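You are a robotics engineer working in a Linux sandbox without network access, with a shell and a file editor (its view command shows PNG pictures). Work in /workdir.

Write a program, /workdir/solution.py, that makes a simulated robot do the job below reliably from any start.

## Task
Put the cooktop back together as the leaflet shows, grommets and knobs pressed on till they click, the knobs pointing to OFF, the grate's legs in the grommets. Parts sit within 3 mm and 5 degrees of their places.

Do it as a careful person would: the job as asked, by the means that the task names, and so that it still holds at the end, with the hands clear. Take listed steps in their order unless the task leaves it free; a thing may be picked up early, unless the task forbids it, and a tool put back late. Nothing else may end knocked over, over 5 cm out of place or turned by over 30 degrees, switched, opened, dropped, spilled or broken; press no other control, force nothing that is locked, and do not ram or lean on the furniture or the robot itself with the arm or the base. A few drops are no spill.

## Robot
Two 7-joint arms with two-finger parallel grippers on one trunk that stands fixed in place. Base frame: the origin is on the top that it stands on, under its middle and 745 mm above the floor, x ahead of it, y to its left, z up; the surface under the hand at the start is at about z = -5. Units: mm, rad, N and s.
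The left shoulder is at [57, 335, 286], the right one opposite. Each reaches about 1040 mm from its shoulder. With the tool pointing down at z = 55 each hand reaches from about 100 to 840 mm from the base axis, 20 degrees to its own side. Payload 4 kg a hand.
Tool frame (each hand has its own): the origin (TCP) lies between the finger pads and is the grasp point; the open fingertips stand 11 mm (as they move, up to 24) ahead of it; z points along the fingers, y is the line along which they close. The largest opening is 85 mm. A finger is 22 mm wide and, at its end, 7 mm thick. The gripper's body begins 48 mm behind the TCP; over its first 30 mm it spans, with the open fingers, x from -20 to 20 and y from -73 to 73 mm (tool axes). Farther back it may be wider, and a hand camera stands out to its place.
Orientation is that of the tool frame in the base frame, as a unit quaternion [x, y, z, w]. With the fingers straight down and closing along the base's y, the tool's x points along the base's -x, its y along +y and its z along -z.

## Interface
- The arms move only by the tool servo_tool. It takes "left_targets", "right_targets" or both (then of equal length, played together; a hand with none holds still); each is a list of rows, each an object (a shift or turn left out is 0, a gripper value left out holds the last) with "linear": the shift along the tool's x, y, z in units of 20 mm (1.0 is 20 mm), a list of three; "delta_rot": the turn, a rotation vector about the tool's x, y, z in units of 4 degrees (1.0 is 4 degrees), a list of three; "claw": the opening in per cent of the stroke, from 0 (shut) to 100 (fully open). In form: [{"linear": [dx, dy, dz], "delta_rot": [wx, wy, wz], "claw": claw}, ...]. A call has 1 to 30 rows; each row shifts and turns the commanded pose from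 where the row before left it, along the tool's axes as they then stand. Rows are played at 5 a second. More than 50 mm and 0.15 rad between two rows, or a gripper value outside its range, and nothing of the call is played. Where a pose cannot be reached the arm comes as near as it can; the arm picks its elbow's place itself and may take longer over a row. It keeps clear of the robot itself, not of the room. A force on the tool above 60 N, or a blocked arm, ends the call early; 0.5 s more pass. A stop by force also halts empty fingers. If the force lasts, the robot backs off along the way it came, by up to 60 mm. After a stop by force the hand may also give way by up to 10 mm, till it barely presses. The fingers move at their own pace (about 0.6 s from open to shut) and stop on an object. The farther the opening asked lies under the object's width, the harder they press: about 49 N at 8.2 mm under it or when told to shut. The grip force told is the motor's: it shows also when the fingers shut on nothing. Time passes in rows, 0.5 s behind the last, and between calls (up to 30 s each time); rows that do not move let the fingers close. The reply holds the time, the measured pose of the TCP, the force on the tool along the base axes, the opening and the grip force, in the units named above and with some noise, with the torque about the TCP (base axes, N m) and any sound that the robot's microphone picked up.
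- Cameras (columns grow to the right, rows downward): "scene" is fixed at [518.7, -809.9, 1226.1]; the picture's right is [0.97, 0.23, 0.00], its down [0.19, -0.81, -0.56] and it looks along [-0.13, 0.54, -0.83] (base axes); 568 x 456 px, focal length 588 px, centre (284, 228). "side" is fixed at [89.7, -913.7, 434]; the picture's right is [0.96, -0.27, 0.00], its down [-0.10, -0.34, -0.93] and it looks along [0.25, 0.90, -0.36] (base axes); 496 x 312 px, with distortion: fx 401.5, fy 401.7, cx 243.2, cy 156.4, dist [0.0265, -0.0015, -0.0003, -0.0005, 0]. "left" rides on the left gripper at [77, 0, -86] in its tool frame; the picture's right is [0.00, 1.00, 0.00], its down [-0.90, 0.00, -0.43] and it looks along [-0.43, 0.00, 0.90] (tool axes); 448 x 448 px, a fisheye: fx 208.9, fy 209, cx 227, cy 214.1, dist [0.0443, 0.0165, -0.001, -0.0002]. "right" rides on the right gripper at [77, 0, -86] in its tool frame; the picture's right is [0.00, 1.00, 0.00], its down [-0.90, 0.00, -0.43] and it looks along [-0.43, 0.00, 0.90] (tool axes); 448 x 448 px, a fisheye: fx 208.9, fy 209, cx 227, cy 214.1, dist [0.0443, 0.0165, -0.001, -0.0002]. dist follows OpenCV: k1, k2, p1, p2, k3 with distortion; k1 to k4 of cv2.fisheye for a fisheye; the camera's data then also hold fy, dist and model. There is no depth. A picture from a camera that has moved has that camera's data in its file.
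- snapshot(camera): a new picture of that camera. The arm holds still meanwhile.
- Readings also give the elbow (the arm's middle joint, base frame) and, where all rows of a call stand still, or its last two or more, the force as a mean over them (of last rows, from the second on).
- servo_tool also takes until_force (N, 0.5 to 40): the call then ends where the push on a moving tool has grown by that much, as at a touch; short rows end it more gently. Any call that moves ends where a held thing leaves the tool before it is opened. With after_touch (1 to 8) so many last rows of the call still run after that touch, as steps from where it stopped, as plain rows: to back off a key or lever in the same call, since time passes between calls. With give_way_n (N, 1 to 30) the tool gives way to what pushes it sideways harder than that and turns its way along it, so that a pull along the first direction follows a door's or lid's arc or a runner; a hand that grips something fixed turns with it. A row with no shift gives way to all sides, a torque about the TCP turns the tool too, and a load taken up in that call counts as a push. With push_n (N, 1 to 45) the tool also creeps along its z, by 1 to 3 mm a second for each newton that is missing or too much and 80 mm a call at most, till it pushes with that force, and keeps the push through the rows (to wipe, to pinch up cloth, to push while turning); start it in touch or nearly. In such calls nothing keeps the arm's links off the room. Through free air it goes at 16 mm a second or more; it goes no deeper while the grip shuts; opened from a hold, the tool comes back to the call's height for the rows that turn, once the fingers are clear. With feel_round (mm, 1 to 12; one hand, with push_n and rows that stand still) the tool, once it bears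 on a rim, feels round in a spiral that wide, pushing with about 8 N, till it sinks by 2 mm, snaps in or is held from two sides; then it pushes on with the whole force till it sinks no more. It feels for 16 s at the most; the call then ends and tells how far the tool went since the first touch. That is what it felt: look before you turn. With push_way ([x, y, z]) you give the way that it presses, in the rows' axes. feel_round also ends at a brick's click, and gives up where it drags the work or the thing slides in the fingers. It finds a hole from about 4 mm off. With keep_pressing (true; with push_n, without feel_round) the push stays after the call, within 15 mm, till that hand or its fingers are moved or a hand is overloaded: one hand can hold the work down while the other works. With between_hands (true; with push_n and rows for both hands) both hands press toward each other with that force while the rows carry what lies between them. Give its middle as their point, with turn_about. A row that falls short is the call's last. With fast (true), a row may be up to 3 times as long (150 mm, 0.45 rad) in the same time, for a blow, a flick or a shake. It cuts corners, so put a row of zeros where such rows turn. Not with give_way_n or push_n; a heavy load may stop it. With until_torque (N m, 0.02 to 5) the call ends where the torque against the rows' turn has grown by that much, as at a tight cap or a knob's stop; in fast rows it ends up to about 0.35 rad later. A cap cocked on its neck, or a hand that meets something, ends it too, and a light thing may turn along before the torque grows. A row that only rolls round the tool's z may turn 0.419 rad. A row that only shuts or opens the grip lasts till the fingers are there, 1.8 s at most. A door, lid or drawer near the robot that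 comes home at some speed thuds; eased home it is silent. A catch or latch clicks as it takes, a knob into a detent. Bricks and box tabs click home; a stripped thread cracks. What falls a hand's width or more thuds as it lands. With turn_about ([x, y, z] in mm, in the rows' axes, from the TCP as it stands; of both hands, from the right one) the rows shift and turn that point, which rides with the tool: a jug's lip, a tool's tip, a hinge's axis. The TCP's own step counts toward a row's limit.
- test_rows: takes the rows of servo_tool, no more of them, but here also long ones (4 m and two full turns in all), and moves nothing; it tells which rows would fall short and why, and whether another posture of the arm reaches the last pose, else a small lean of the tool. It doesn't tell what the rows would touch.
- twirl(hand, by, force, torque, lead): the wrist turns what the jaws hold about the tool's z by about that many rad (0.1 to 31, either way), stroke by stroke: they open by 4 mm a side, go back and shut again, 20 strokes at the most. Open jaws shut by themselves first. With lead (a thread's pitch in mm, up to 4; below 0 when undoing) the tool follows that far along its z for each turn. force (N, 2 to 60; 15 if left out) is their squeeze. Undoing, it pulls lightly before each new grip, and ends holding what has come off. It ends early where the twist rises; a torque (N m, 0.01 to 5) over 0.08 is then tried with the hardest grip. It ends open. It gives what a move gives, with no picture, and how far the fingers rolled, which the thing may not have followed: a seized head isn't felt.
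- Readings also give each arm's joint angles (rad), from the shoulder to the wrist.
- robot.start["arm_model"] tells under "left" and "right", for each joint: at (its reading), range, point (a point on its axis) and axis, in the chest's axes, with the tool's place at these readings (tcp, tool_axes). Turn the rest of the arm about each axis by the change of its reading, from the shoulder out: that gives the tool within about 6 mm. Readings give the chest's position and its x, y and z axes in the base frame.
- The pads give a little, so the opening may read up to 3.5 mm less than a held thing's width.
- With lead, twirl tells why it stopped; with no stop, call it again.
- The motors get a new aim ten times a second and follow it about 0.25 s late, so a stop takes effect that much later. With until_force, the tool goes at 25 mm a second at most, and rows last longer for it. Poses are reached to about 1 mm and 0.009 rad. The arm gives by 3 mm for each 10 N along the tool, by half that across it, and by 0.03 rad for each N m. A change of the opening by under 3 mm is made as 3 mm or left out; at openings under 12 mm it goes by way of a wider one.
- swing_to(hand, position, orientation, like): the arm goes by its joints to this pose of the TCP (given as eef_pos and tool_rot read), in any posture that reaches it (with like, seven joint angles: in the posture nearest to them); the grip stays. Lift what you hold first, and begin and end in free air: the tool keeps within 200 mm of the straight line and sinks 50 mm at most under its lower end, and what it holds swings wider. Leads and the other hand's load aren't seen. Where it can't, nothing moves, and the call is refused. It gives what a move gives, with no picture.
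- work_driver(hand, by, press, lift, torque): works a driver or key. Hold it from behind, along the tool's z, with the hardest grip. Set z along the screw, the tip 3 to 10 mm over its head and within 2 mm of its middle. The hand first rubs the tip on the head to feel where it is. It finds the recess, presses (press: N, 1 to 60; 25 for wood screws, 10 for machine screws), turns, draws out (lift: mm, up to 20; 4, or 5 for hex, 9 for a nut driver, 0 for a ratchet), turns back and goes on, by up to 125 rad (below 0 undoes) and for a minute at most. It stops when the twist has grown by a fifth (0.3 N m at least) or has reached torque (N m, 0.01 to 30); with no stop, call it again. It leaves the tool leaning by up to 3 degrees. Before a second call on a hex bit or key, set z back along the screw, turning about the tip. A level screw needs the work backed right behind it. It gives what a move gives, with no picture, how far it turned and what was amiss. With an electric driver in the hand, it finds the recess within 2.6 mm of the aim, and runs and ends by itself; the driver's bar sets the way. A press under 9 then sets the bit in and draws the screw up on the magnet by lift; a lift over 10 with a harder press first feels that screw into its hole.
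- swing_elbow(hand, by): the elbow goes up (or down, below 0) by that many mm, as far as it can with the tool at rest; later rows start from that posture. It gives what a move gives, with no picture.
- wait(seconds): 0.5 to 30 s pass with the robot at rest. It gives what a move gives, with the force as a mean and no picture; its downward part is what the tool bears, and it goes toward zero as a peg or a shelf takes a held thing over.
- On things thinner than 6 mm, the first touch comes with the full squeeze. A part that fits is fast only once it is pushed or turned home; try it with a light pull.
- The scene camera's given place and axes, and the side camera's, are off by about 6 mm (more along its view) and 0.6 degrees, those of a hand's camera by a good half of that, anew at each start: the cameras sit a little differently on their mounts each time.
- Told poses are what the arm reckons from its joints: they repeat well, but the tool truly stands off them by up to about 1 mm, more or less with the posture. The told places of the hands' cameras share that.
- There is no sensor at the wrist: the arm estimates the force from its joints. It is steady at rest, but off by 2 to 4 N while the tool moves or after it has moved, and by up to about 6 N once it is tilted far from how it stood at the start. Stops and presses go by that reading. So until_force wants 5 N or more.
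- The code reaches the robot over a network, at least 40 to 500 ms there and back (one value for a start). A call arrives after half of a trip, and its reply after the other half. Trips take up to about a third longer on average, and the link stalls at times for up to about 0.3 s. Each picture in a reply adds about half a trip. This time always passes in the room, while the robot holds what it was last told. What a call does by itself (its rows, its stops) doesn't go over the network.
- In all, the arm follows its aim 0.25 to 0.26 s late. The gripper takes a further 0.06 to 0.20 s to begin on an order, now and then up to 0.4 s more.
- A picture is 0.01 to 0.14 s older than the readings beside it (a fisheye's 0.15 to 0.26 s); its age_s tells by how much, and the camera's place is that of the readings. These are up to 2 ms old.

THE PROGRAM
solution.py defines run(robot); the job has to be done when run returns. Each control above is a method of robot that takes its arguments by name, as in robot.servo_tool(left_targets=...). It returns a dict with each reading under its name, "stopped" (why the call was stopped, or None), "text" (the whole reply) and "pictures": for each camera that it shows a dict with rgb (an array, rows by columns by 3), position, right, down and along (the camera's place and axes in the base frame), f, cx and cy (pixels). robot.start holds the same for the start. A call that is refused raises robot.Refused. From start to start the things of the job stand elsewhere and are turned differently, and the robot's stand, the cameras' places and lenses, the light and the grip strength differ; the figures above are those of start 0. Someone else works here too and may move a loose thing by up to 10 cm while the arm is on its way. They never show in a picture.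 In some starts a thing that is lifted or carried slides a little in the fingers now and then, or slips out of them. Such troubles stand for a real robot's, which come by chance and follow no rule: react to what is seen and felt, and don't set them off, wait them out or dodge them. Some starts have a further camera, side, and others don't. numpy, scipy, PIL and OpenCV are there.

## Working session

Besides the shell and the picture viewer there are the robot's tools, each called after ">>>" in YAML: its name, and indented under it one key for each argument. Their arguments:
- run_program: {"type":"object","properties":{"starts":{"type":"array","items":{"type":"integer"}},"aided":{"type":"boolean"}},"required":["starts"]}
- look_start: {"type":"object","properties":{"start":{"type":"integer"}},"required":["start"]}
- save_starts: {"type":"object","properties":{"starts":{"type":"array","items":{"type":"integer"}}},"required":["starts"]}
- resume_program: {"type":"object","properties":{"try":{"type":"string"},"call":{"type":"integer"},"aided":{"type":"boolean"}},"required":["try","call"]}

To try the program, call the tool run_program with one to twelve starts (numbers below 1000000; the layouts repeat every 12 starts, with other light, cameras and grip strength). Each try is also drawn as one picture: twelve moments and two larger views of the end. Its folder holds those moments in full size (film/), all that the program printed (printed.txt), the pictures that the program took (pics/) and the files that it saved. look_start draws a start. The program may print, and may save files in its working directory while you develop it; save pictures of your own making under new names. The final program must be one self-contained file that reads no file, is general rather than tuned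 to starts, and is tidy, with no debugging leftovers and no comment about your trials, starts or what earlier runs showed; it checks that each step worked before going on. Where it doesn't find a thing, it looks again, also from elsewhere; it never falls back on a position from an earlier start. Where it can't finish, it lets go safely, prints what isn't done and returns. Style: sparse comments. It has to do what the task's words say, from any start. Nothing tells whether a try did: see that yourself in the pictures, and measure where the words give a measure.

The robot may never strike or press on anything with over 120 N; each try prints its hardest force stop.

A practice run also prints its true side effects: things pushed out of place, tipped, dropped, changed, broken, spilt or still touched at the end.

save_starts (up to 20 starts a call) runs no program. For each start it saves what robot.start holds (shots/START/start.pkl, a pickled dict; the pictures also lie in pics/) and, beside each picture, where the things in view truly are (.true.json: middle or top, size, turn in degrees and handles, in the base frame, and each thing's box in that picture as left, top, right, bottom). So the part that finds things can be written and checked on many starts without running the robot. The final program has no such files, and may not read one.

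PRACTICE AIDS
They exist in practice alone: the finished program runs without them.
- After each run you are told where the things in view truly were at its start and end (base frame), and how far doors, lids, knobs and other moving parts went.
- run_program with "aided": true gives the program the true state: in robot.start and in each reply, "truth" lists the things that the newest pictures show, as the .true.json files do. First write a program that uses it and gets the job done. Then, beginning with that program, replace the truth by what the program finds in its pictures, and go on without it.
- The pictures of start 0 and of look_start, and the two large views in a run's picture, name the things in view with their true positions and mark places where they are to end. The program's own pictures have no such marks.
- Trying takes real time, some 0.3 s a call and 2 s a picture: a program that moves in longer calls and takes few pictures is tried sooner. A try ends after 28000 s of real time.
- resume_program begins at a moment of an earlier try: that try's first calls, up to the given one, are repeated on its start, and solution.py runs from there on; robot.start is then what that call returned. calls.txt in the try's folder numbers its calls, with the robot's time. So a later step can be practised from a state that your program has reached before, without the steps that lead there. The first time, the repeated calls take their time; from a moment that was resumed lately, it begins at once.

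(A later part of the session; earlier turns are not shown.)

```bash
cd /workdir && ls -la . src dev && cat build.sh && wc -l src/*.py && cat src/aa_geometry.py src/ab_hand.py src/b_parts.py
```

```text
.:
total 48
drwxr-xr-x 10 agent agent 4096 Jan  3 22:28 .
drwxr-xr-x 22 root  root  4096 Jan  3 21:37 ..
drwxr-xr-x  2 agent agent 4096 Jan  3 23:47 __pycache__
-rwxr-xr-x  1 agent agent  220 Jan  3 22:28 build.sh
drwxr-xr-x  2 agent agent 4096 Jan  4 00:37 dev
drwxr-xr-x  2 agent agent 4096 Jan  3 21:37 pics
drwxr-xr-x 47 agent agent 4096 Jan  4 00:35 runs
drwxr-xr-x 42 agent agent 4096 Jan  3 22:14 shots
-rw-r--r--  1 agent agent  174 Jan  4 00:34 solution.py
drwxr-xr-x  2 agent agent 4096 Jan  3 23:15 src
drwxr-xr-x  3 agent agent 4096 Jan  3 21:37 start0
drwxr-xr-x  2 agent agent 4096 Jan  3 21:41 view

dev:
total 55292
drwxr-xr-x  2 agent agent     4096 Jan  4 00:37 .
drwxr-xr-x 10 agent agent     4096 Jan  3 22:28 ..
-rw-r--r--  1 agent agent     1890 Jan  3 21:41 base0.py
-rw-r--r--  1 agent agent     2748 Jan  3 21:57 calib_test.py
-rw-r--r--  1 agent agent     1575 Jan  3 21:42 cam.py
-rw-r--r--  1 agent agent     1569 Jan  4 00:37 case_test.py
-rw-r--r--  1 agent agent 56481472 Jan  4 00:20 cases.pkl
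-rw-r--r--  1 agent agent     1116 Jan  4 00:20 cases.py
-rw-r--r--  1 agent agent     1079 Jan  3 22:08 collect.py
-rw-r--r--  1 agent agent     4071 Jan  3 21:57 exp1.py
-rw-r--r--  1 agent agent      118 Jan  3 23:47 faults.py
-rw-r--r--  1 agent agent     1021 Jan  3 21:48 kin0.py
-rw-r--r--  1 agent agent     1868 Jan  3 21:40 layouts.py
-rwxr-xr-x  1 agent agent      293 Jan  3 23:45 lg.sh
-rw-r--r--  1 agent agent     2118 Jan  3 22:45 off.py
-rw-r--r--  1 agent agent     3994 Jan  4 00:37 plan_test.py
-rw-r--r--  1 agent agent     5538 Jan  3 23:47 rec.py
-rw-r--r--  1 agent agent      596 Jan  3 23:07 slides.py
-rw-r--r--  1 agent agent      916 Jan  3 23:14 stats.py
-rw-r--r--  1 agent agent      166 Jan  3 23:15 sub.py
-rw-r--r--  1 agent agent     1461 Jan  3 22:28 survey_test.py
-rw-r--r--  1 agent agent      373 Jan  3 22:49 t.py
-rw-r--r--  1 agent agent     1678 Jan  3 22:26 t2.py
-rw-r--r--  1 agent agent    28908 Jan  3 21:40 truths.txt
-rw-r--r--  1 agent agent      296 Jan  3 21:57 x_left.npy
-rw-r--r--  1 agent agent      296 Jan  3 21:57 x_right.npy

src:
total 100
drwxr-xr-x  2 agent agent  4096 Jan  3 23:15 .
drwxr-xr-x 10 agent agent  4096 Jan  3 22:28 ..
-rw-r--r--  1 agent agent  6777 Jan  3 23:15 aa_geometry.py
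-rw-r--r--  1 agent agent  1436 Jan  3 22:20 ab_hand.py
-rw-r--r--  1 agent agent  7852 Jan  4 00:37 b_parts.py
-rw-r--r--  1 agent agent  7553 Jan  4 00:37 c_vision.py
-rw-r--r--  1 agent agent 16514 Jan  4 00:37 d_finding.py
-rw-r--r--  1 agent agent  7248 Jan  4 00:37 e_arm.py
-rw-r--r--  1 agent agent  6488 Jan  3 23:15 f_mover.py
-rw-r--r--  1 agent agent  4769 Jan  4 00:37 g_looking.py
-rw-r--r--  1 agent agent  5448 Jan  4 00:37 h_planning.py
-rw-r--r--  1 agent agent  9416 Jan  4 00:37 i_job.py
#!/bin/sh
# build.sh [final]
cd /workdir
if [ "$1" = final ]; then cat src/*.py | grep -v '  # dev$' > solution.py; else cat src/*.py $2 dev/rec.py > solution.py; fi
python -m py_compile solution.py && wc -l solution.py
  181 src/aa_geometry.py
   35 src/ab_hand.py
  168 src/b_parts.py
  161 src/c_vision.py
  320 src/d_finding.py
  144 src/e_arm.py
  144 src/f_mover.py
  107 src/g_looking.py
  118 src/h_planning.py
  210 src/i_job.py
 1588 total
"""Reassembles a two-burner gas cooktop with two arms. Units: mm, rad, N."""
import heapq
import itertools
from collections import Counter
from dataclasses import dataclass

import cv2
import numpy as np
from numpy.linalg import inv, norm
from scipy.spatial.transform import Rotation

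PI = np.pi
DEG = PI / 180
X, Y, Z = np.eye(3)


# ---------------------------------------------------------------- geometry

def unit(v):
    return v / (norm(v, axis=-1, keepdims=True) + 1e-12)


def frame(place=(0, 0, 0), turn=(0, 0, 0)):
    pose = np.eye(4)
    pose[:3, :3] = cv2.Rodrigues(np.array(turn, float))[0]
    pose[:3, 3] = place
    return pose


def frame_from(place, y, z):
    pose = frame(place)
    pose[:3, :3] = np.column_stack([np.cross(y, z), y, z])
    return pose


def apply(pose, points):
    return np.asarray(points, float) @ pose[:3, :3].T + pose[:3, 3]


def turn_of(pose):
    return Rotation.from_matrix(pose[:3, :3]).as_rotvec()


def tilt_of(pose):
    return np.arccos(np.clip(pose[2, 2], -1, 1))


def raised(pose, by):
    return frame(by * Z) @ pose


def gap(a, b):
    return norm(a[:3, 3] - b[:3, 3])


def circle(count):
    return np.arange(count) * 2 * PI / count


def pointing_down(place, yaw, lean=0.0):
    return frame(place, yaw * Z) @ frame(turn=(PI - lean) * Y)


class Solid:
    """A union of boxes and cylinders."""

    def __init__(self, poses=(), halves=(), rounds=()):
        self.poses = np.reshape(poses, (-1, 4, 4))
        self.halves = np.reshape(halves, (-1, 3)).astype(float)
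        self.rounds = np.array(rounds, bool)

    def __add__(self, other):
        return Solid(np.r_[self.poses, other.poses], np.r_[self.halves, other.halves],
                     np.r_[self.rounds, other.rounds])

    def at(self, pose):
        return Solid(pose @ self.poses, self.halves, self.rounds)

    def grown(self, by):
        return Solid(self.poses, self.halves + by, self.rounds)

    def clearance(self, balls, enough=40.0):
        """Least distance to balls given as rows of x, y, z, radius."""
        offsets = balls[:, :3] - self.poses[:, None, :3, 3]
        bounds = norm(self.halves, axis=1)[:, None] + balls[:, 3] + enough
        k, n = np.nonzero(np.einsum('kni,kni->kn', offsets, offsets) < bounds ** 2)
        local = np.abs(np.einsum('kji,kj->ki', self.poses[k, :3, :3], offsets[k, n]))
        rounds = self.rounds[k]
        local[rounds, 0] = np.hypot(local[rounds, 0], local[rounds, 1])
        local[rounds, 1] = 0
        out = local - self.halves[k]
        distance = norm(np.maximum(out, 0), axis=1) + np.minimum(out.max(1), 0)
        return (distance - balls[n, 3]).min(initial=enough)

    def covers(self, eye, points, in_front=False):
        """Which of the sight lines from the eye through the points meet the solid."""
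        rays = unit(points - eye)
        middles = self.poses[:, :3, 3] - eye
        reach = (middles ** 2).sum(1) - (self.halves ** 2).sum(1)
        k, n = np.nonzero((middles @ rays.T) ** 2 > reach[:, None])
        o = np.einsum('kji,kj->ki', self.poses[:, :3, :3], -middles)[k]
        v = np.einsum('kji,kj->ki', self.poses[k, :3, :3], rays[n]) + 1e-12
        half = (self.halves[k] + 0.005) * np.sign(v)
        enter, leave = ((-half - o) / v).max(1), ((half - o) / v).min(1)
        a, b = (v[:, :2] ** 2).sum(1), (o * v)[:, :2].sum(1)
        root = np.sqrt(np.maximum(b * b - a * ((o[:, :2] ** 2).sum(1) - half[:, 0] ** 2), 0))
        enter = np.where(self.rounds[k], np.maximum(enter, (-b - root) / a), enter)
        leave = np.where(self.rounds[k], np.minimum(leave, (-b + root) / a), leave)
        met = (enter < leave) & (leave > 0)
        if in_front:
            met &= enter < norm(points[n] - eye, axis=1)
        return np.bincount(n[met], minlength=len(points)) > 0

    def edges(self, pitch, eye=np.zeros(3)):
        """Points and tangents on all edges, and on the flanks of cylinders as the eye sees them."""
        points, tangents = [], []
        for pose, half, is_round in zip(self.poses, self.halves, self.rounds):
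            if is_round:
                a = circle(int(max(12, 2 * PI * half[0] / pitch)))
                for z in {-half[2], half[2]}:
                    points.append(apply(pose, np.c_[np.cos(a), np.sin(a), 0 * a] * half + z * Z))
                    tangents.append(np.c_[-np.sin(a), np.cos(a), 0 * a] @ pose[:3, :3].T)
                e = (eye - pose[:3, 3]) @ pose[:3, :3]
                spread = np.arccos(min(1, half[0] / (np.hypot(e[0], e[1]) + 1e-9)))
                flanks = np.arctan2(e[1], e[0]) + np.array([-spread, spread])
                lines = [(half * (np.cos(f), np.sin(f), 0), 2) for f in flanks]
            else:
                lines = [(half * np.roll((0, s, t), i), i) for i in range(3)
                         for s in (-1, 1) for t in (-1, 1)]
            for middle, i in lines:
                count = int(round(2 * half[i] / pitch))
                steps = ((np.arange(count) + 0.5) * 2 / max(count, 1) - 1) * half[i]
                points.append(apply(pose, middle) + steps[:, None] * pose[:3, i])
                tangents.append(np.tile(pose[:3, i], (count, 1)))
        return np.vstack(points), np.vstack(tangents)

    def lowest(self):
        return self.edges(3)[0][:, 2].min()

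    def outline(self, eye, pitch):
        """Points on the silhouette and their outward directions."""
        points, tangents = self.edges(pitch, eye)
        out = unit(np.cross(points - eye, tangents))
        probes = np.vstack([points + out * s for s in (0.12, -0.12, 2.0, -2.0)])
        ahead, behind, far_ahead, far_behind = self.covers(eye, probes).reshape(4, -1)
        keep = (behind & ~ahead & ~far_ahead) | (ahead & ~behind & ~far_behind)
        return points[keep], np.where(ahead[:, None], -out, out)[keep]


def union(solids):
    return sum(solids, Solid())


def box(middle, size, turn=(0, 0, 0)):
    return Solid(frame(middle, turn), np.divide(size, 2), [False])


def drum(radius, low, high, at=(0, 0)):
    return Solid(frame((*at, (low + high) / 2)), (radius, radius, (high - low) / 2), [True])


def hoop(radius, thickness, low, high, at=(0, 0)):
    stave = box((radius + thickness / 2, 0, (low + high) / 2), (thickness, 0.4 * radius, high - low))
    return union(stave.at(frame((*at, 0), angle * Z)) for angle in circle(16))


def rod(a, b, radius):
    a, b = np.array(a, float), np.array(b, float)
    axis = unit(b - a)
    across = unit(np.cross(axis, np.eye(3)[np.abs(axis).argmin()]))
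    return Solid(frame_from((a + b) / 2, across, axis), (radius, radius, norm(b - a) / 2), [True])


def as_balls(points, radius):
    return np.c_[points, np.full(len(points), radius)]


def balls_at(pose, balls):
    return np.c_[apply(pose, balls[:, :3]), balls[:, 3]]


# ---------------------------------------------------------------- the hand

CAMERA = np.array([77.0, 0.0, -86.0])
FULL_OPENING = 85.0


def fingertip(opening):
    """How far the fingertips stand ahead of the TCP."""
    return np.sqrt(57.15 ** 2 - (opening / 2 - 4.9) ** 2) - 33.2


def finger_shape(opening):
    """What the hand hides from its own camera, in the tool frame."""
    tip, y = fingertip(opening), opening / 2
    shape = box((0, 0, -68), (44, 150, 40))
    for s in (-1, 1):
        shape += box((0, s * (y + 3.3), tip - 20), (22, 7, 40))
        shape += box((0, s * (y + 7), tip - 28), (22, 13, 43))
        shape += box((0, s * (y + 14), tip - 58), (38, 34, 38))
        shape += box((0, s * (y / 2 + 28), tip / 2 - 58), (38, 58, 28))
    return shape


def hand_balls(opening):
    """Balls that enclose the fingers, the gripper, its cameras and the wrist."""
    tip, y = fingertip(opening), opening / 2
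    side = [(x, y + 3.3, tip - 3.2, 3.5) for x in (-8, 0, 8)]
    side += [(x, y + 6.3, tip - back, 8) for x in (-5, 5) for back in (13, 23, 33, 43)]
    side += [(x, y + 14, tip - 54, 17) for x in (-7, 7)]
    side += [(0, y / 2 + 36, -50, 22), (0, 57, -72, 25), (0, 20, -70, 29), (56, 24, -163, 40)]
    middle = [(82, 0, -100, 31), (55, 0, -113, 20), (0, 0, -309, 62)]
    middle += [(0, 0, z, 52) for z in (-112, -155, -200, -250)]
    return np.vstack([side, np.multiply(side, (1, -1, 1, 1)), middle])


# ---------------------------------------------------------------- the cooktop and its parts
# The cooktop's frame lies on its plate between the burners, with y away from the knobs.
# A part's frame lies under its middle, with z up as it is mounted.

PLATE_HEIGHT = 45.0
CORNERS = [(x, y) for y in (72.5, -72.5) for x in (-155, 155)]
BURNERS = [(-85, 0), (85, 0)]
SPINDLES = [(-85, -112.7), (85, -112.7)]
OFF_MARKS = np.array([(-85, -88, 0), (85, -88, 0)])
WELLS = union(drum(55, 0, 0, at) for at in BURNERS)
OPENINGS = WELLS + union(drum(5.25, 0, 0, at) for at in CORNERS)
HOB_CASE = box((0, -25, -PLATE_HEIGHT / 2), (360, 235, PLATE_HEIGHT))
HOB = (box((0, -25, -27), (360, 235, 36))
       + union(box((0, y, -5), (360, depth, 10)) for y, depth in ((73.75, 37.5), (-98.75, 87.5)))
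       + union(box((x, 0, -5), (width, 110, 10)) for x, width in ((-160, 40), (0, 60), (160, 40)))
       + union(hoop(55, 20, -10, 0, at) + drum(15, -10, 11, at) for at in BURNERS)
       + union(drum(3, 0, 13, at) for at in SPINDLES))

# The leaflet's frame lies in the middle of its lower edge, with x toward the wall.
LEAFLET_SLOPE = frame(turn=-54 * DEG * Y)
LEAFLET_FOOT = box((20, 0, 0), (40, 420, 0))
LEAFLET_SHEET = box((164, 0, 0), (328, 420, 0)).at(LEAFLET_SLOPE)
LEAFLET = box((164, 0, -80), (328, 420, 160)).at(LEAFLET_SLOPE)
BLOCK = box((0, 0, 6.5), (175, 40, 13))
BLOCK_LOOKS = [(box((0, 0, 13), (175, 40, 0)), 'bright'),
               (union(drum(5, 13, 13, (x, 0)) for x in (-67.5, -22.5, 22.5, 67.5)), 'dark')]

# The table's frame lies at its far right corner, between the wall and a counter.
TABLE_CORNER = box((-350, 600, 0), (700, 1200, 0))
TABLE = box((0, 0, -50), (4000, 4000, 100))
OFF_TABLE = (box((290, 600, 0), (600, 3000, 20)) + box((-500, -280, 0), (1400, 600, 20))
             + box((-1090, 600, 0), (600, 3000, 20)))
WALL_AND_COUNTER = box((100, 600, 500), (200, 3000, 1600)) + box((-500, -320, 0), (1400, 600, 350))
NOT_YET_SEEN = box((0, 0, 0), (3000, 3000, 560)) + box((750, 0, 500), (200, 3000, 1600))
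WORK_MIDDLE, WORK_SIZE = (400, 130), (960, 1620)

BAR_HEIGHT = 42.0
POINTER = box((0, 8.6, 27.4), (2.9, 13.7, 0))


def grate_shape():
    bars = [((0, -72.5), (0, 72.5)), ((-62, 0), (62, 0))]
    for s in (-1, 1):
        bars += [((-155, 72.5 * s), (155, 72.5 * s)), ((155 * s, -72.5), (155 * s, 72.5)),
                 ((155 * s, 0), (108 * s, 0))]
        bars += [((x, 72.5 * s), (x, 23 * s)) for x, _ in BURNERS]
    return (union(rod((*a, BAR_HEIGHT), (*b, BAR_HEIGHT), 3) for a, b in bars)
            + union(drum(3, 0, 44, at) for at in CORNERS))


@dataclass(eq=False)
class Grip:
    pose: np.ndarray  # of the tool, in the part's frame
    width: float
    cost: float


def grips(width, tip, lowest, yaws=circle(24), aside=0.0, along=(0,), cost=0.0, most_lean=60):
    """Grips with the fingertips at a height, or higher where a corner would sink below lowest."""
    found = []
    for yaw, x, degrees in itertools.product(yaws, along, range(-most_lean, most_lean + 1, 15)):
        lean = degrees * DEG
        height = max(tip, lowest + 11 * abs(np.sin(lean)))
        for off in (0, -4 * np.sign(lean)) if abs(degrees) > 15 else (0, -5, 5):
            tips = pointing_down((x + 5 * np.sin(lean) + off, aside, height), 0, lean)
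            found.append(Grip(frame(turn=yaw * Z) @ tips @ frame(-fingertip(width) * Z), width,
                              cost + abs(lean) + 2 * lean ** 2 + 0.15 * abs(off)))
    return found


@dataclass(eq=False)
class Kind:
    name: str
    shape: Solid
    radius: float
    height: float
    entry: float          # how far above its seat it first meets its counterpart
    grips: list           # with which it can be mounted
    waist: float = 0.0    # height of its widest section, if the fingers can span that
    tilts: tuple = (0,)   # in which it can be set down, in degrees
    turns: int = 24       # how many ways round it fits
    clicks: bool = False
    squeeze: float = 0.0  # the opening asked for while holding it
    marks: tuple = ()     # layers of (shape, tone) on its upper side
    shiny: bool = False   # its sides mirror their surroundings, so only its marks show
    walls: Solid = None   # what the fingers meet, if it is hollow

    def looks(self, pose=np.eye(4)):
        """The layers of (shape, tone) by which it is seen."""
        if self.shiny and pose[2, 2] > 0.97:
            return self.marks
        return [(self.shape, 'any' if self.shiny else 'dark'), *self.marks]

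    def resting(self, place, yaw=0.0, tilt=0.0):
        """Its pose with the middle over a place on which it rests."""
        pose = frame(turn=yaw * Z) @ frame(turn=tilt * DEG * X) @ frame(-self.height / 2 * Z)
        return raised(frame(place) @ pose, -self.shape.at(pose).lowest())


def crown(name, radius, stem, leaning):
    return Kind(name, drum(stem, 0, 11) + drum(radius, 11, 26), radius, 26, 12,
                grips(2 * radius, 13, 8), waist=18.5, tilts=(0, leaning, 60, 90, 180), shiny=True,
                marks=((drum(radius + 0.3, 26, 26), 'grey'), (drum(radius - 4.2, 25, 25), 'dark')))


def cap(name, radius):
    shape = drum(radius - 8, 0, 6) + drum(radius + 0.3, 6, 12) + drum(0.7 * radius, 12, 13.5)
    return Kind(name, shape, radius, 14, 6, grips(2 * radius, 4, 1.5), waist=9, tilts=(0, 70, 180))


GROMMET = Kind('grommet', drum(4.6, 0, 7) + drum(9, 7, 18), 9, 18, 7, grips(18, 9, 4.5),
               waist=12.5, tilts=(0, 92, 180), clicks=True, squeeze=11)
RING = Kind('drip ring', drum(42, 0, 8) + drum(53.3, 8, 19), 53, 20, 21,
            grips(2.5, 11.5, 10.5, aside=51, most_lean=30)
            + grips(2.5, 11.5, 10.5, aside=-51, most_lean=30),
            marks=((drum(16.7, 0.5, 0.5), 'bright'),),
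            walls=drum(42, 0, 2) + hoop(42, 8, 0, 8) + hoop(49.5, 3, 8, 19))
LARGE_CROWN, SMALL_CROWN = crown('large crown', 27, 9.7, 34), crown('small crown', 20, 7.5, 41)
LARGE_CAP, SMALL_CAP = cap('large cap', 29), cap('small cap', 22)
GRATE = Kind('grate', grate_shape(), 175, 45, 9,
             grips(6, 31, 24, circle(4), along=(-19, 19), most_lean=45), turns=2)
KNOB = Kind('knob', drum(18, 0, 7) + drum(17, 7, 13.5) + box((0, 0, 20), (12, 31.4, 14)), 18, 27,
            12, grips(12, 15.5, 15, (PI / 2, -PI / 2), most_lean=45), waist=7,
            tilts=(0, 30, 110, 180), turns=1, clicks=True, marks=((POINTER, 'bright'),))

# The leaflet's steps in their order: each part and its seat on the cooktop.
STEPS = ([(GROMMET, (*at, -7)) for at in CORNERS]
         + [(RING, (*at, -9.5)) for at in BURNERS]
         + [(LARGE_CROWN, (*BURNERS[0], -1)), (SMALL_CROWN, (*BURNERS[1], -1))]
         + [(LARGE_CAP, (*BURNERS[0], 19)), (SMALL_CAP, (*BURNERS[1], 19))]
         + [(GRATE, (0, 0, 2))]
         + [(KNOB, (*at, 1)) for at in SPINDLES])


@dataclass(eq=False)
class Part:
    kind: Kind
    pose: np.ndarray

    @property
    def solid(self):
        return self.kind.shape.at(self.pose)

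    @property
    def middle(self):
        return apply(self.pose, self.kind.height / 2 * Z)

    @property
    def stands(self):
        return abs(self.pose[2, 2]) > 0.97

    def waist_grips(self):
        """Grips from above, however it lies."""
        kind, axis = self.kind, self.pose[:3, 2]
        if not kind.waist:
            return []
        waist, floor = apply(self.pose, kind.waist * Z), self.solid.lowest()
        heading = np.arctan2(*(self.pose[1::-1, 0] if self.stands else axis[1::-1]))
        base = inv(self.pose) @ frame((*waist[:2], floor), heading * Z)
        askew = 0 if self.stands else 4 if kind.radius < 20 else np.inf
        return [Grip(base @ grip.pose, grip.width, grip.cost + (askew if abs(grip.pose[0, 1]) > 0.1 else 0))
                for grip in grips(2 * kind.radius, waist[2] - floor - 4.5, 1.5)]


class Setback(Exception):
    """A step did not work this time."""
```

```bash
cd /workdir && cat src/c_vision.py
```

```text
# ---------------------------------------------------------------- pictures

def sample(image, pixels):
    pixels = np.atleast_2d(pixels).astype(np.float32)
    flat = pixels.ndim == 2
    values = cv2.remap(image, pixels[:, None] if flat else pixels, None, cv2.INTER_CUBIC,
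                       borderMode=cv2.BORDER_REPLICATE)
    return values[:, 0] if flat else values


class View:
    """A picture of a hand camera. Its mount holds the camera's shift, turn and centre errors."""

    def __init__(self, picture, mount, robot_shape):
        self.picture, self.mount, self.robot_shape = picture, mount, robot_shape
        self.told = frame_from(picture['position'], picture['down'], picture['along'])
        self.rgb = picture['rgb'].astype(np.float32)
        light = self.rgb @ np.float32([0.45, 0.4, 0.15])
        light /= np.percentile(light[40:230, 70:380], 65) + 1
        soft = cv2.GaussianBlur(self.rgb, (0, 0), 0.7) + 12
        warmth = np.log(soft[..., 0] / soft[..., 2])
        # Each of these rises from a thing of that tone to its surroundings.
        self.tones = {'dark': light, 'bright': -light, 'grey': 2 * warmth}
        self.tones['any'] = np.dstack([light, 1.2 * warmth])

    @property
    def eye(self):
        return apply(self.told, self.mount[:3])

    def project(self, points, mount=None):
        mount = self.mount if mount is None else mount
        camera, lens = self.told @ frame(mount[:3], mount[3:6]), self.picture
        local = (points - camera[:3, 3]) @ camera[:3, :3]
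        off_axis = np.hypot(local[..., 0], local[..., 1]) + 1e-9
        angle = np.arctan2(off_axis, local[..., 2])
        scale = angle * np.polyval([*lens['dist'][::-1], 1], np.minimum(angle ** 2, 3)) / off_axis
        return (local[..., :2] * scale[..., None] * (lens['f'], lens['fy'])
                + (lens['cx'], lens['cy']) + mount[6:])

    def shows(self, points, screens=Solid()):
        pixels = self.project(points)
        seen = ((pixels > 4) & (pixels < np.subtract(self.rgb.shape[1::-1], 5))).all(1)
        seen &= unit(points - self.eye) @ self.told[:3, 2] > np.cos(1.02)
        seen[seen] = ~(self.robot_shape + screens).covers(self.eye, points[seen], in_front=True)
        return seen

    def find_edges(self, points, outward, tone, reach):
        """The edge next to each outline point: its pixel, its normal and its strength."""
        pixels = self.project(points)
        tangents = self.project(points + 0.1 * np.cross(unit(points - self.eye), outward)) - pixels
        normals = unit(tangents[:, ::-1] * (1, -1))
        steps = np.arange(-reach - 1, reach + 1.01, 0.5)
        profiles = sample(self.tones[tone], pixels[:, None] + normals[:, None] * steps[:, None])
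        slopes = cv2.GaussianBlur(np.gradient(profiles, 0.5, axis=1), (5, 1), 0.9)
        slopes = norm(slopes, axis=2) if tone == 'any' else slopes
        rows = np.arange(len(points))
        best = (slopes * np.exp(-0.5 * (steps / reach) ** 2))[:, 1:-1].argmax(1) + 1
        before, peak, after = (slopes[rows, best + i] for i in (-1, 0, 1))
        bend = np.minimum(before - 2 * peak + after, -1e-6)
        offsets = steps[best] + np.clip((before - after) / (4 * bend), -0.5, 0.5)
        return pixels + normals * offsets[:, None], normals, np.clip(peak / 0.04 - 0.75, 0, 1)


class Match:
    """The outline of a shape, paired with the edges near it in one view."""

    def __init__(self, view, shape, tone, pose, reach, clutter):
        eye = apply(inv(pose), view.eye)
        points, outward = shape.outline(eye, np.clip(shape.halves.max() / 12, 1.5, 8))
        placed = apply(pose, points)
        seen = view.shows(placed) & ~clutter.covers(view.eye, placed)
        if not shape.halves[:, 2].any():
            seen &= unit(apply(inv(shape.poses[0]), eye))[2] > 0.25
        self.view, self.points, self.share = view, points[seen], seen.sum() / max(len(seen), 1)
        self.pixels, self.normals, self.strength = np.zeros((0, 2)), np.zeros((0, 2)), np.zeros(0)
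        if seen.any():
            self.pixels, self.normals, self.strength = view.find_edges(
                placed[seen], outward[seen] @ pose[:3, :3].T, tone, reach)
            # Blur moves an edge toward its darker side.
            self.pixels += self.normals * {'dark': 0.4, 'bright': -0.4}.get(tone, 0)

    def errors(self, pose, mount=None):
        pixels = self.view.project(apply(pose, self.points), mount)
        return ((pixels - self.pixels) * self.normals).sum(1)


def robust_step(errors, spread, weights, scale, drift=0.0):
    """The change of parameters that cancels most errors; spread is each one's expected size."""
    now = errors(0 * spread)
    slopes = np.column_stack([(errors(step * 0.01) - now) * 100 for step in np.diag(spread)])
    change = np.zeros(len(spread))
    for width in (3 * scale, 1.5 * scale, scale, scale):
        weighted = slopes.T * weights / (1 + ((now + slopes @ change) / width) ** 2) ** 2
        change = -np.linalg.solve(weighted @ slopes + 0.5 * np.eye(len(spread)),
                                  weighted @ now + 0.5 * drift / spread)
    return change * spread


@dataclass
class Fit:
    pose: np.ndarray
    score: float  # share of the visible outline that lies on an edge
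    seen: float   # how many whole outlines were visible

    @property
    def trust(self):
        return self.score * min(1, self.seen)


FLAT = np.array([8, 8, 1e-3, 1e-6, 1e-6, 0.2])
LEVEL = np.array([8, 8, 3, 1e-6, 1e-6, 0.2])
FREE = np.array([5, 5, 4, 0.2, 0.2, 0.2])
IN_FINGERS = np.array([2, 1, 1, 0.03, 0.05, 0.03])
BARELY = np.array([2, 2, 0.05, 1e-6, 1e-6, 0.002])


def fit(layers, pose, views, freedom=FLAT, reaches=(6, 4, 2, 2), clutter=Solid(), pivot=None):
    """Moves layers of (shape, tone) until their outlines lie on the edges in the views."""
    def matched(reach):
        found = [Match(view, shape, tone, pose, reach, clutter)
                 for view in views for shape, tone in layers]
        return found, np.concatenate([m.strength for m in found])

    def moved(change):
        return pivot @ frame(change[:3], change[3:]) @ inv(pivot) @ pose

    def errors(change):
        trial = moved(change)
        return np.concatenate([m.errors(trial) for m in matches])

    if pivot is None:
        pivot = frame(apply(pose, layers[0][0].poses[:, :3, 3].mean(0)))
    for reach in reaches:
        matches, strength = matched(reach)
        pose = moved(robust_step(errors, freedom, strength, reach / 2))
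    matches, strength = matched(2)
    on_edge = strength * np.exp(-errors(np.zeros(6)) ** 2 / 1.5)
    return Fit(pose, on_edge.sum() / max(len(on_edge), 8),
               sum(m.share for m in matches[::len(layers)]))


def calibrate(views, hob):
    """Corrects the mount of the views' camera on the bare cooktop and returns the cooktop's pose."""
    def moved(change):
        return hob @ frame(change[8:11], change[11] * Z)

    def errors(change):
        return np.concatenate([m.errors(moved(change), mount + change[:8])
                               for m in matches]) + change[12]

    mount = views[0].mount
    spread = np.array([3, 3, 3, 0.006, 0.006, 0.006, 1.5, 1.5, 10, 10, 10, 0.1, 0.3])
    for reach in (10, 8, 5, 3, 2, 2):
        matches = [Match(view, OPENINGS, 'dark', hob, reach, Solid()) for view in views]
        strength = np.concatenate([m.strength for m in matches])
        step = robust_step(errors, spread, strength, reach / 2.5, np.r_[mount, np.zeros(5)])
        mount += step[:8]
        hob = moved(step)
    return hob
```

```bash
cd /workdir && cat src/d_finding.py
```

```text
# ---------------------------------------------------------------- finding things

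def median_of_seen(stack):
    stack = np.sort(stack, axis=0)
    count = np.isfinite(stack).sum(0, keepdims=True)
    return sum(np.take_along_axis(stack, i, 0)[0] for i in ((count - 1) // 2, count // 2)) / 2


class Map:
    """The edges that the views agree on in a level plane, as complex gradients."""

    def __init__(self, views, middle, size, screens=Solid(), pitch=2.5):
        self.pitch, self.shape = pitch, [int(side / pitch / 6) * 6 for side in size]
        self.corner = np.array(middle) - np.r_[self.shape, 0] * pitch / 2
        points = self.corner + pitch * np.dstack([*np.indices(self.shape), np.zeros(self.shape)])
        coarse, stack = points[1::3, 1::3], []
        for view in views:
            seen = view.shows(coarse.reshape(-1, 3), screens).reshape(coarse.shape[:2])
            seen &= unit(view.eye - coarse)[..., 2] > 0.55
            if seen.any():
                seen = np.kron(seen, np.ones((3, 3), bool))
                tones = sample(np.dstack([view.tones['dark'], view.tones['grey']]),
                               view.project(points))
                tones[..., 0] = 0.6 * np.log(np.maximum(tones[..., 0], 0) + 0.08)
                tones -= np.percentile(tones[seen], 65, axis=0)
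                stack.append(np.where(seen[..., None], tones, np.nan))
        tones = median_of_seen(np.array(stack or [np.zeros((*self.shape, 2))]))
        slopes = [cv2.GaussianBlur(np.nan_to_num(np.gradient(tones, axis=i)), (0, 0), 1.0)
                  for i in (0, 1)]
        slopes = slopes[0] + 1j * slopes[1]
        slopes /= np.abs(slopes) + 0.05
        dark, grey = (np.fft.fft2(slopes[..., i]) for i in (0, 1))
        self.spectra = {'dark': dark, 'bright': -dark, 'grey': grey, 'warm': -grey,
                        'any': np.fft.fft2((slopes ** 2 / (np.abs(slopes) + 1e-6)).sum(-1))}

    def cells(self, offsets):
        return tuple((np.round(offsets[:, :2] / self.pitch).astype(int) % self.shape).T)

    def response(self, points, outward, tone):
        """How well an outline matches, for each cell that its origin may lie on."""
        kernel, directions = np.zeros(self.shape, complex), unit(outward[:, :2]) @ (1, 1j)
        np.add.at(kernel, self.cells(points), directions ** (2 if tone == 'any' else 1))
        return np.fft.ifft2(self.spectra[tone] * np.fft.fft2(kernel).conj()).real / len(points)

    def search(self, layers, yaws, count=1, apart=12.0):
        """The poses in the plane at which layers of (shape, tone) match best."""
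        outlines = [(*shape.outline(3000 * Z, 3), tone) for shape, tone in layers]
        best, best_yaw = np.zeros(self.shape), np.zeros(self.shape)
        for yaw in yaws:
            turn = frame(turn=yaw * Z)
            score = np.mean([self.response(apply(turn, points), apply(turn, outward), tone)
                             for points, outward, tone in outlines], axis=0)
            best_yaw[score > best] = yaw
            best = np.maximum(best, score)
        poses = []
        while len(poses) < count and best.max() > 0.1:
            i, j = np.unravel_index(best.argmax(), best.shape)
            poses.append(frame(self.corner + self.pitch * np.array([i, j, 0]), best_yaw[i, j] * Z))
            cv2.circle(best, (int(j), int(i)), int(apart / self.pitch), 0, -1)
        return poses


def best_of(fits, least=0.0):
    return max((f for f in fits if f.score > least), key=lambda f: f.score, default=None)


def find_hob(views):
    plane = Map(views, (*WORK_MIDDLE, PLATE_HEIGHT - 5), WORK_SIZE, pitch=5)
    guesses = plane.search([(WELLS, 'dark'), (HOB_CASE, 'grey')], circle(72), count=3, apart=30)
    found = best_of((fit([(OPENINGS, 'dark')], guess, views, LEVEL, (8, 6, 4, 3))
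                     for guess in guesses), 0.28)
    if not found:
        return None

    def redness(pose):
        marks = apply(pose, (OFF_MARKS[:, None] + np.mgrid[-6:7:2, -6:7:2, :1].T.reshape(-1, 3))
                      .reshape(-1, 3))
        colours = [sample(v.rgb, v.project(marks))[v.shows(marks)] for v in views]
        return sum((c @ (1, -2, 1)).max(initial=0) for c in colours)

    return max((found.pose, found.pose @ frame(turn=PI * Z)), key=redness)


def nearest_views(views, place, screens, count=5):
    """The nearest views that show a place from different directions."""
    chosen = []
    for view in sorted(views, key=lambda v: norm(v.eye - place)):
        way = unit(view.eye - place)
        if (way[2] > 0.5 and len(chosen) < count
                and all(norm(way - unit(other.eye - place)) > 0.1 for other in chosen)
                and view.shows(place[None], screens)[0]):
            chosen.append(view)
    return chosen


def tumbled_poses(kind, tone, views, place, span, screens, count=6):
    """The likeliest poses of a part that lies any way up within a span of a place."""
    def cast(eye, points):
        return eye + (points - eye) * (eye[2] - place[2]) / (eye[2] - points[:, 2:])

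    spots = place + np.mgrid[-span:span:1.5, -span:span:1.5, -6:22:2].reshape(3, -1).T
    planes = [Map([view], place, [2 * (span + kind.radius) + 50] * 2, screens, 1.5) for view in views]
    cells = [plane.cells(cast(view.eye, spots) - plane.corner) for view, plane in zip(views, planes)]
    found = []
    for tilt, spin in itertools.product(np.linspace(0, PI, 10), (0, PI / 2) if kind is KNOB else (0,)):
        for yaw in circle(1 + round(16 * np.sin(tilt))):
            pose = frame(place, yaw * Z) @ frame(turn=tilt * X) @ frame(-kind.height / 2 * Z, spin * Z)
            score = 0
            for view, plane, at in zip(views, planes, cells):
                points, outward = kind.shape.at(pose).outline(view.eye, 3)
                score = score + plane.response(cast(view.eye, points) - place, outward, tone)[at]
            found.append((score.max(), frame(spots[score.argmax()] - place) @ pose))
    return [pose for _, pose in sorted(found, key=lambda f: -f[0])[:count]]


def turned_to_pointer(pose, views):
    """Turns a knob's pose about its axis until the pointer lies on the white stripe."""
    stripes = np.array([[(x, y, 27) for y in range(6, 15, 2)] for x in (-4.5, 0, 4.5)])

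    def contrast(trial):
        light = np.array([sample(v.tones['dark'], v.project(apply(trial, stripes))) for v in views])
        return (light[:, 1] - np.maximum(light[:, 0], light[:, 2])).mean()

    return max((pose @ frame(turn=yaw * Z) for yaw in circle(90)), key=contrast)


class Scene:
    """Where everything stands."""

    def __init__(self, hob, robot_base):
        self.hob, self.robot_base = hob, robot_base
        self.loose, self.mounted, self.found_empty = [], [], []
        self.leaflet = self.block = self.off_table = Solid()
        self.furniture = NOT_YET_SEEN

    @property
    def level(self):
        return self.hob[2, 3] - PLATE_HEIGHT

    def parts(self, without=None):
        return union(part.solid for part in self.loose + self.mounted if part is not without)

    def things(self, without=None):
        return HOB.at(self.hob) + self.block + union(
            (part.kind.walls or part.kind.shape).at(part.pose)
            for part in self.loose + self.mounted if part is not without)

    def loose_parts(self, kind):
        """The loose parts of a kind; any that lies on the cooktop has to go first."""
        parts = [part for part in self.loose if part.kind is kind]
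        return [part for part in parts if self.over(HOB_CASE, part.middle)] or parts

    def over(self, solid, place):
        return solid.at(self.hob).covers(place + 100 * Z, place[None])[0]

    def table(self):
        return TABLE.at(frame(self.level * Z))

    def screens(self, height):
        """What may hide a thing at that height."""
        return self.leaflet + (HOB_CASE.at(self.hob) if height < self.hob[2, 3] - 10 else Solid())

    def missing(self):
        return (Counter(kind for kind, _ in STEPS)
                - Counter(part.kind for part in self.loose + self.mounted))

    def find_furniture(self, views):
        def plane(screens, height=0, pitch=5):
            return Map(views, (*WORK_MIDDLE, self.level + height), WORK_SIZE,
                       (case + screens).grown(4), pitch)

        case = HOB_CASE.at(self.hob)
        corners = plane(Solid()).search([(TABLE_CORNER, 'warm'), (TABLE_CORNER, 'bright')],
                                        np.arange(-16, 16, 0.5) * DEG)
        if not corners:
            raise Setback('the edges of the table were not seen')
        self.off_table = OFF_TABLE.at(corners[0])
        guesses = plane(self.off_table).search([(LEAFLET_FOOT, 'grey')],
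                                               np.arange(-30, 30, 1.5) * DEG, 3, 30)
        leaflet = best_of((fit([(LEAFLET_SHEET, 'grey')], guess, views, FLAT, (10, 6, 4, 3), case)
                           for guess in guesses), 0.15)
        if not leaflet:
            raise Setback('the leaflet was not seen')
        self.leaflet = LEAFLET.at(leaflet.pose)
        self.furniture = self.leaflet.grown(4) + WALL_AND_COUNTER.at(corners[0]).grown(10)
        guesses = plane(self.off_table + self.leaflet, 13, 2.5).search(BLOCK_LOOKS, circle(72)[:36], 3)
        block = best_of((fit(BLOCK_LOOKS, raised(guess, -13), views, FLAT, (3, 2, 2))
                         for guess in guesses), 0.25)
        self.block = BLOCK.at(block.pose) if block else Solid()
        note('furniture', corner=corners[0], leaflet=leaflet, block=block)  # dev

    def fit_hob(self, guess, views, clutter=Solid(), pivot=None):
        grommets = union(part.solid for part in self.mounted if part.kind is GROMMET)
        others = union(part.solid for part in self.mounted if part.kind is not GROMMET)
        clutter = (clutter + others.at(guess @ inv(self.hob))).grown(1.5)
        return fit([(OPENINGS + grommets.at(inv(self.hob)), 'dark')], guess, views,
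                   BARELY, (4, 3, 2, 2), clutter, pivot)

    def move_hob(self, pose):
        for part in self.mounted:
            part.pose = pose @ inv(self.hob) @ part.pose
        self.hob = pose

    def shows_seated(self, part, views):
        if not views:
            return False
        found = fit([(shape, 'any') for shape, _ in part.kind.looks()], part.pose, views, FLAT, (2, 2))
        note('mounted', part=part, found=found)  # dev
        return found.score > 0.35 and gap(found.pose, part.pose) < 3

    def layers(self, part):
        """On the plate nothing bright stands out, and in a well nothing dark."""
        layers = part.kind.looks(part.pose)
        if self.over(HOB_CASE if part.kind.shiny else WELLS, part.middle):
            return [(shape, 'any') for shape, _ in layers]
        return layers

    def refit(self, part, views, freedom=FLAT, reaches=(5, 3, 2)):
        screens = self.screens(part.middle[2])
        if part.kind is not GRATE:
            views = nearest_views(views, part.middle, screens)
        if not views:
            return Fit(part.pose, 0, 0)
        clutter, pose, layers = screens, part.pose, self.layers(part)
        if not self.over(HOB_CASE, part.middle):
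            clutter += self.parts(part)
        if part.kind is KNOB and pose[2, 2] > 0.8:
            pose = fit(layers[:1], pose, views, freedom, reaches, clutter).pose
            pose, reaches = turned_to_pointer(pose, views), (2, 2)
        found = fit(layers, pose, views, freedom, reaches, clutter)
        if part.kind.turns > 2 and part.stands:
            found.pose = found.pose @ frame(turn=-turn_of(inv(pose) @ found.pose) * Z)
        return found

    def floor_under(self, place):
        if self.over(HOB_CASE, place):
            return np.r_[place[:2], self.hob[2, 3] - 9 * self.over(WELLS, place)]
        return np.r_[place[:2], self.level]

    def unlikeliness(self, part):
        """How much better than usual a part has to fit to be believed in this pose."""
        kind, floor, tilt = part.kind, self.floor_under(part.middle), tilt_of(part.pose) / DEG
        rise = part.solid.lowest() - floor[2]
        unstable = min(abs(tilt - t) for t in kind.tilts) > 25 or rise > 3
        neighbour = (self.things(part) + self.robot_base).clearance(as_balls([part.middle], 0), 100)
        return (0.04 * (tilt > 0.5) + 0.1 * max(-rise - 1.5, 0) + (neighbour < 1 or rise > 45)
                + unstable * (0.05 if neighbour < kind.radius + 8 else 0.2)
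                + 0.05 * sum(norm(part.middle - place) < 15 for place in self.found_empty))

    def settle(self, part, views, span=15):
        """Finds out how a part rests near its present place, and how well that fits."""
        def tried(pose, freedom, reaches=(5, 3, 2)):
            part.pose = pose
            found = self.refit(part, views, freedom, reaches)
            part.pose = found.pose
            return Fit(found.pose, found.trust - self.unlikeliness(part), found.seen)

        kind, floor = part.kind, self.floor_under(part.middle)
        fits = [tried(part.pose, FLAT)]
        if kind.waist:
            fits += [tried(kind.resting(floor, 0, tilt), FLAT) for tilt in (0, 180)]
            part.pose = kind.resting(floor, 0, 180)
            screens = self.screens(part.middle[2])
            near = nearest_views(views, part.middle, screens, 4)
            if len(near) > 1 and best_of(fits, -np.inf).score < 0.85:
                poses = tumbled_poses(kind, self.layers(part)[0][1], near, part.middle, span, screens)
                fits += [tried(pose, FREE, (3, 2, 2)) for pose in poses]
        for _ in range(2):
            found = tried(best_of(fits, -np.inf).pose, FREE)
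            fits.append(Fit(found.pose, found.score - 0.05 * part.stands, found.seen))
        best = best_of(fits, -np.inf)
        part.pose = best.pose
        return best.score

    def forget_moved(self, views):
        """Drops the parts that are no longer where they were, and returns them."""
        fits = {part: self.refit(part, views) for part in self.loose}
        gone = [part for part, found in fits.items() if found.seen > 0.7 and found.score < 0.35]
        self.loose = [part for part in self.loose if part not in gone]
        return gone

    def guesses(self, views, kinds, floor, middle, size):
        planes = {}
        for kind, count in kinds.items():
            height = BAR_HEIGHT if kind is GRATE else kind.height if kind.shiny else 12
            if height not in planes:
                planes[height] = Map(views, (*middle[:2], floor + height), size,
                                     self.screens(floor).grown(2)
                                     + self.off_table.at(frame((floor + height - self.level) * Z)))
            yaws = circle(144)[:72] if kind is GRATE else [0]
            for pose in planes[height].search(kind.looks()[:1], yaws, count + 4, 1.2 * kind.radius):
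                yield Part(kind, raised(pose, -height))

    def is_new(self, part):
        return part.kind in self.missing() and all(
            norm(part.middle - other.middle) > 0.7 * (part.kind.radius + other.kind.radius)
            for other in self.loose + [p for p in self.mounted if p.kind is part.kind or p.kind.clicks]
            if GRATE not in (part.kind, other.kind))

    def adopt(self, guesses, views, span=15):
        """Takes the guesses that fit best as the missing parts, the plain cases first."""
        scores = {part: self.refit(part, views).trust for part in guesses}
        for least in (0.8, 0.65, 0.0):
            group = sorted((part for part in scores if scores[part] >= least), key=scores.pop)
            settled = {part: self.settle(part, views, span) for part in group if self.is_new(part)}
            for part in sorted(settled, key=settled.get, reverse=True):
                note('candidate', part=part, score=settled[part], taken=settled[part] > 0.5 and self.is_new(part))  # dev
                if settled[part] > 0.5 and self.is_new(part):
                    self.loose.append(part)

    def find_on_table(self, views, middle=WORK_MIDDLE, size=WORK_SIZE):
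        self.adopt(self.guesses(views, self.missing(), self.level, middle, size), views)

    def find_on_hob(self, views):
        places = apply(self.hob, np.mgrid[-140:141:70, -105:60:78, :1].reshape(3, -1).T)
        self.adopt([*self.guesses(views, self.missing(), self.hob[2, 3], self.hob[:3, 3], (500, 500)),
                    *(Part(kind, frame(place)) for kind in self.missing() if kind.waist
                      for place in places)], views, 45)
```

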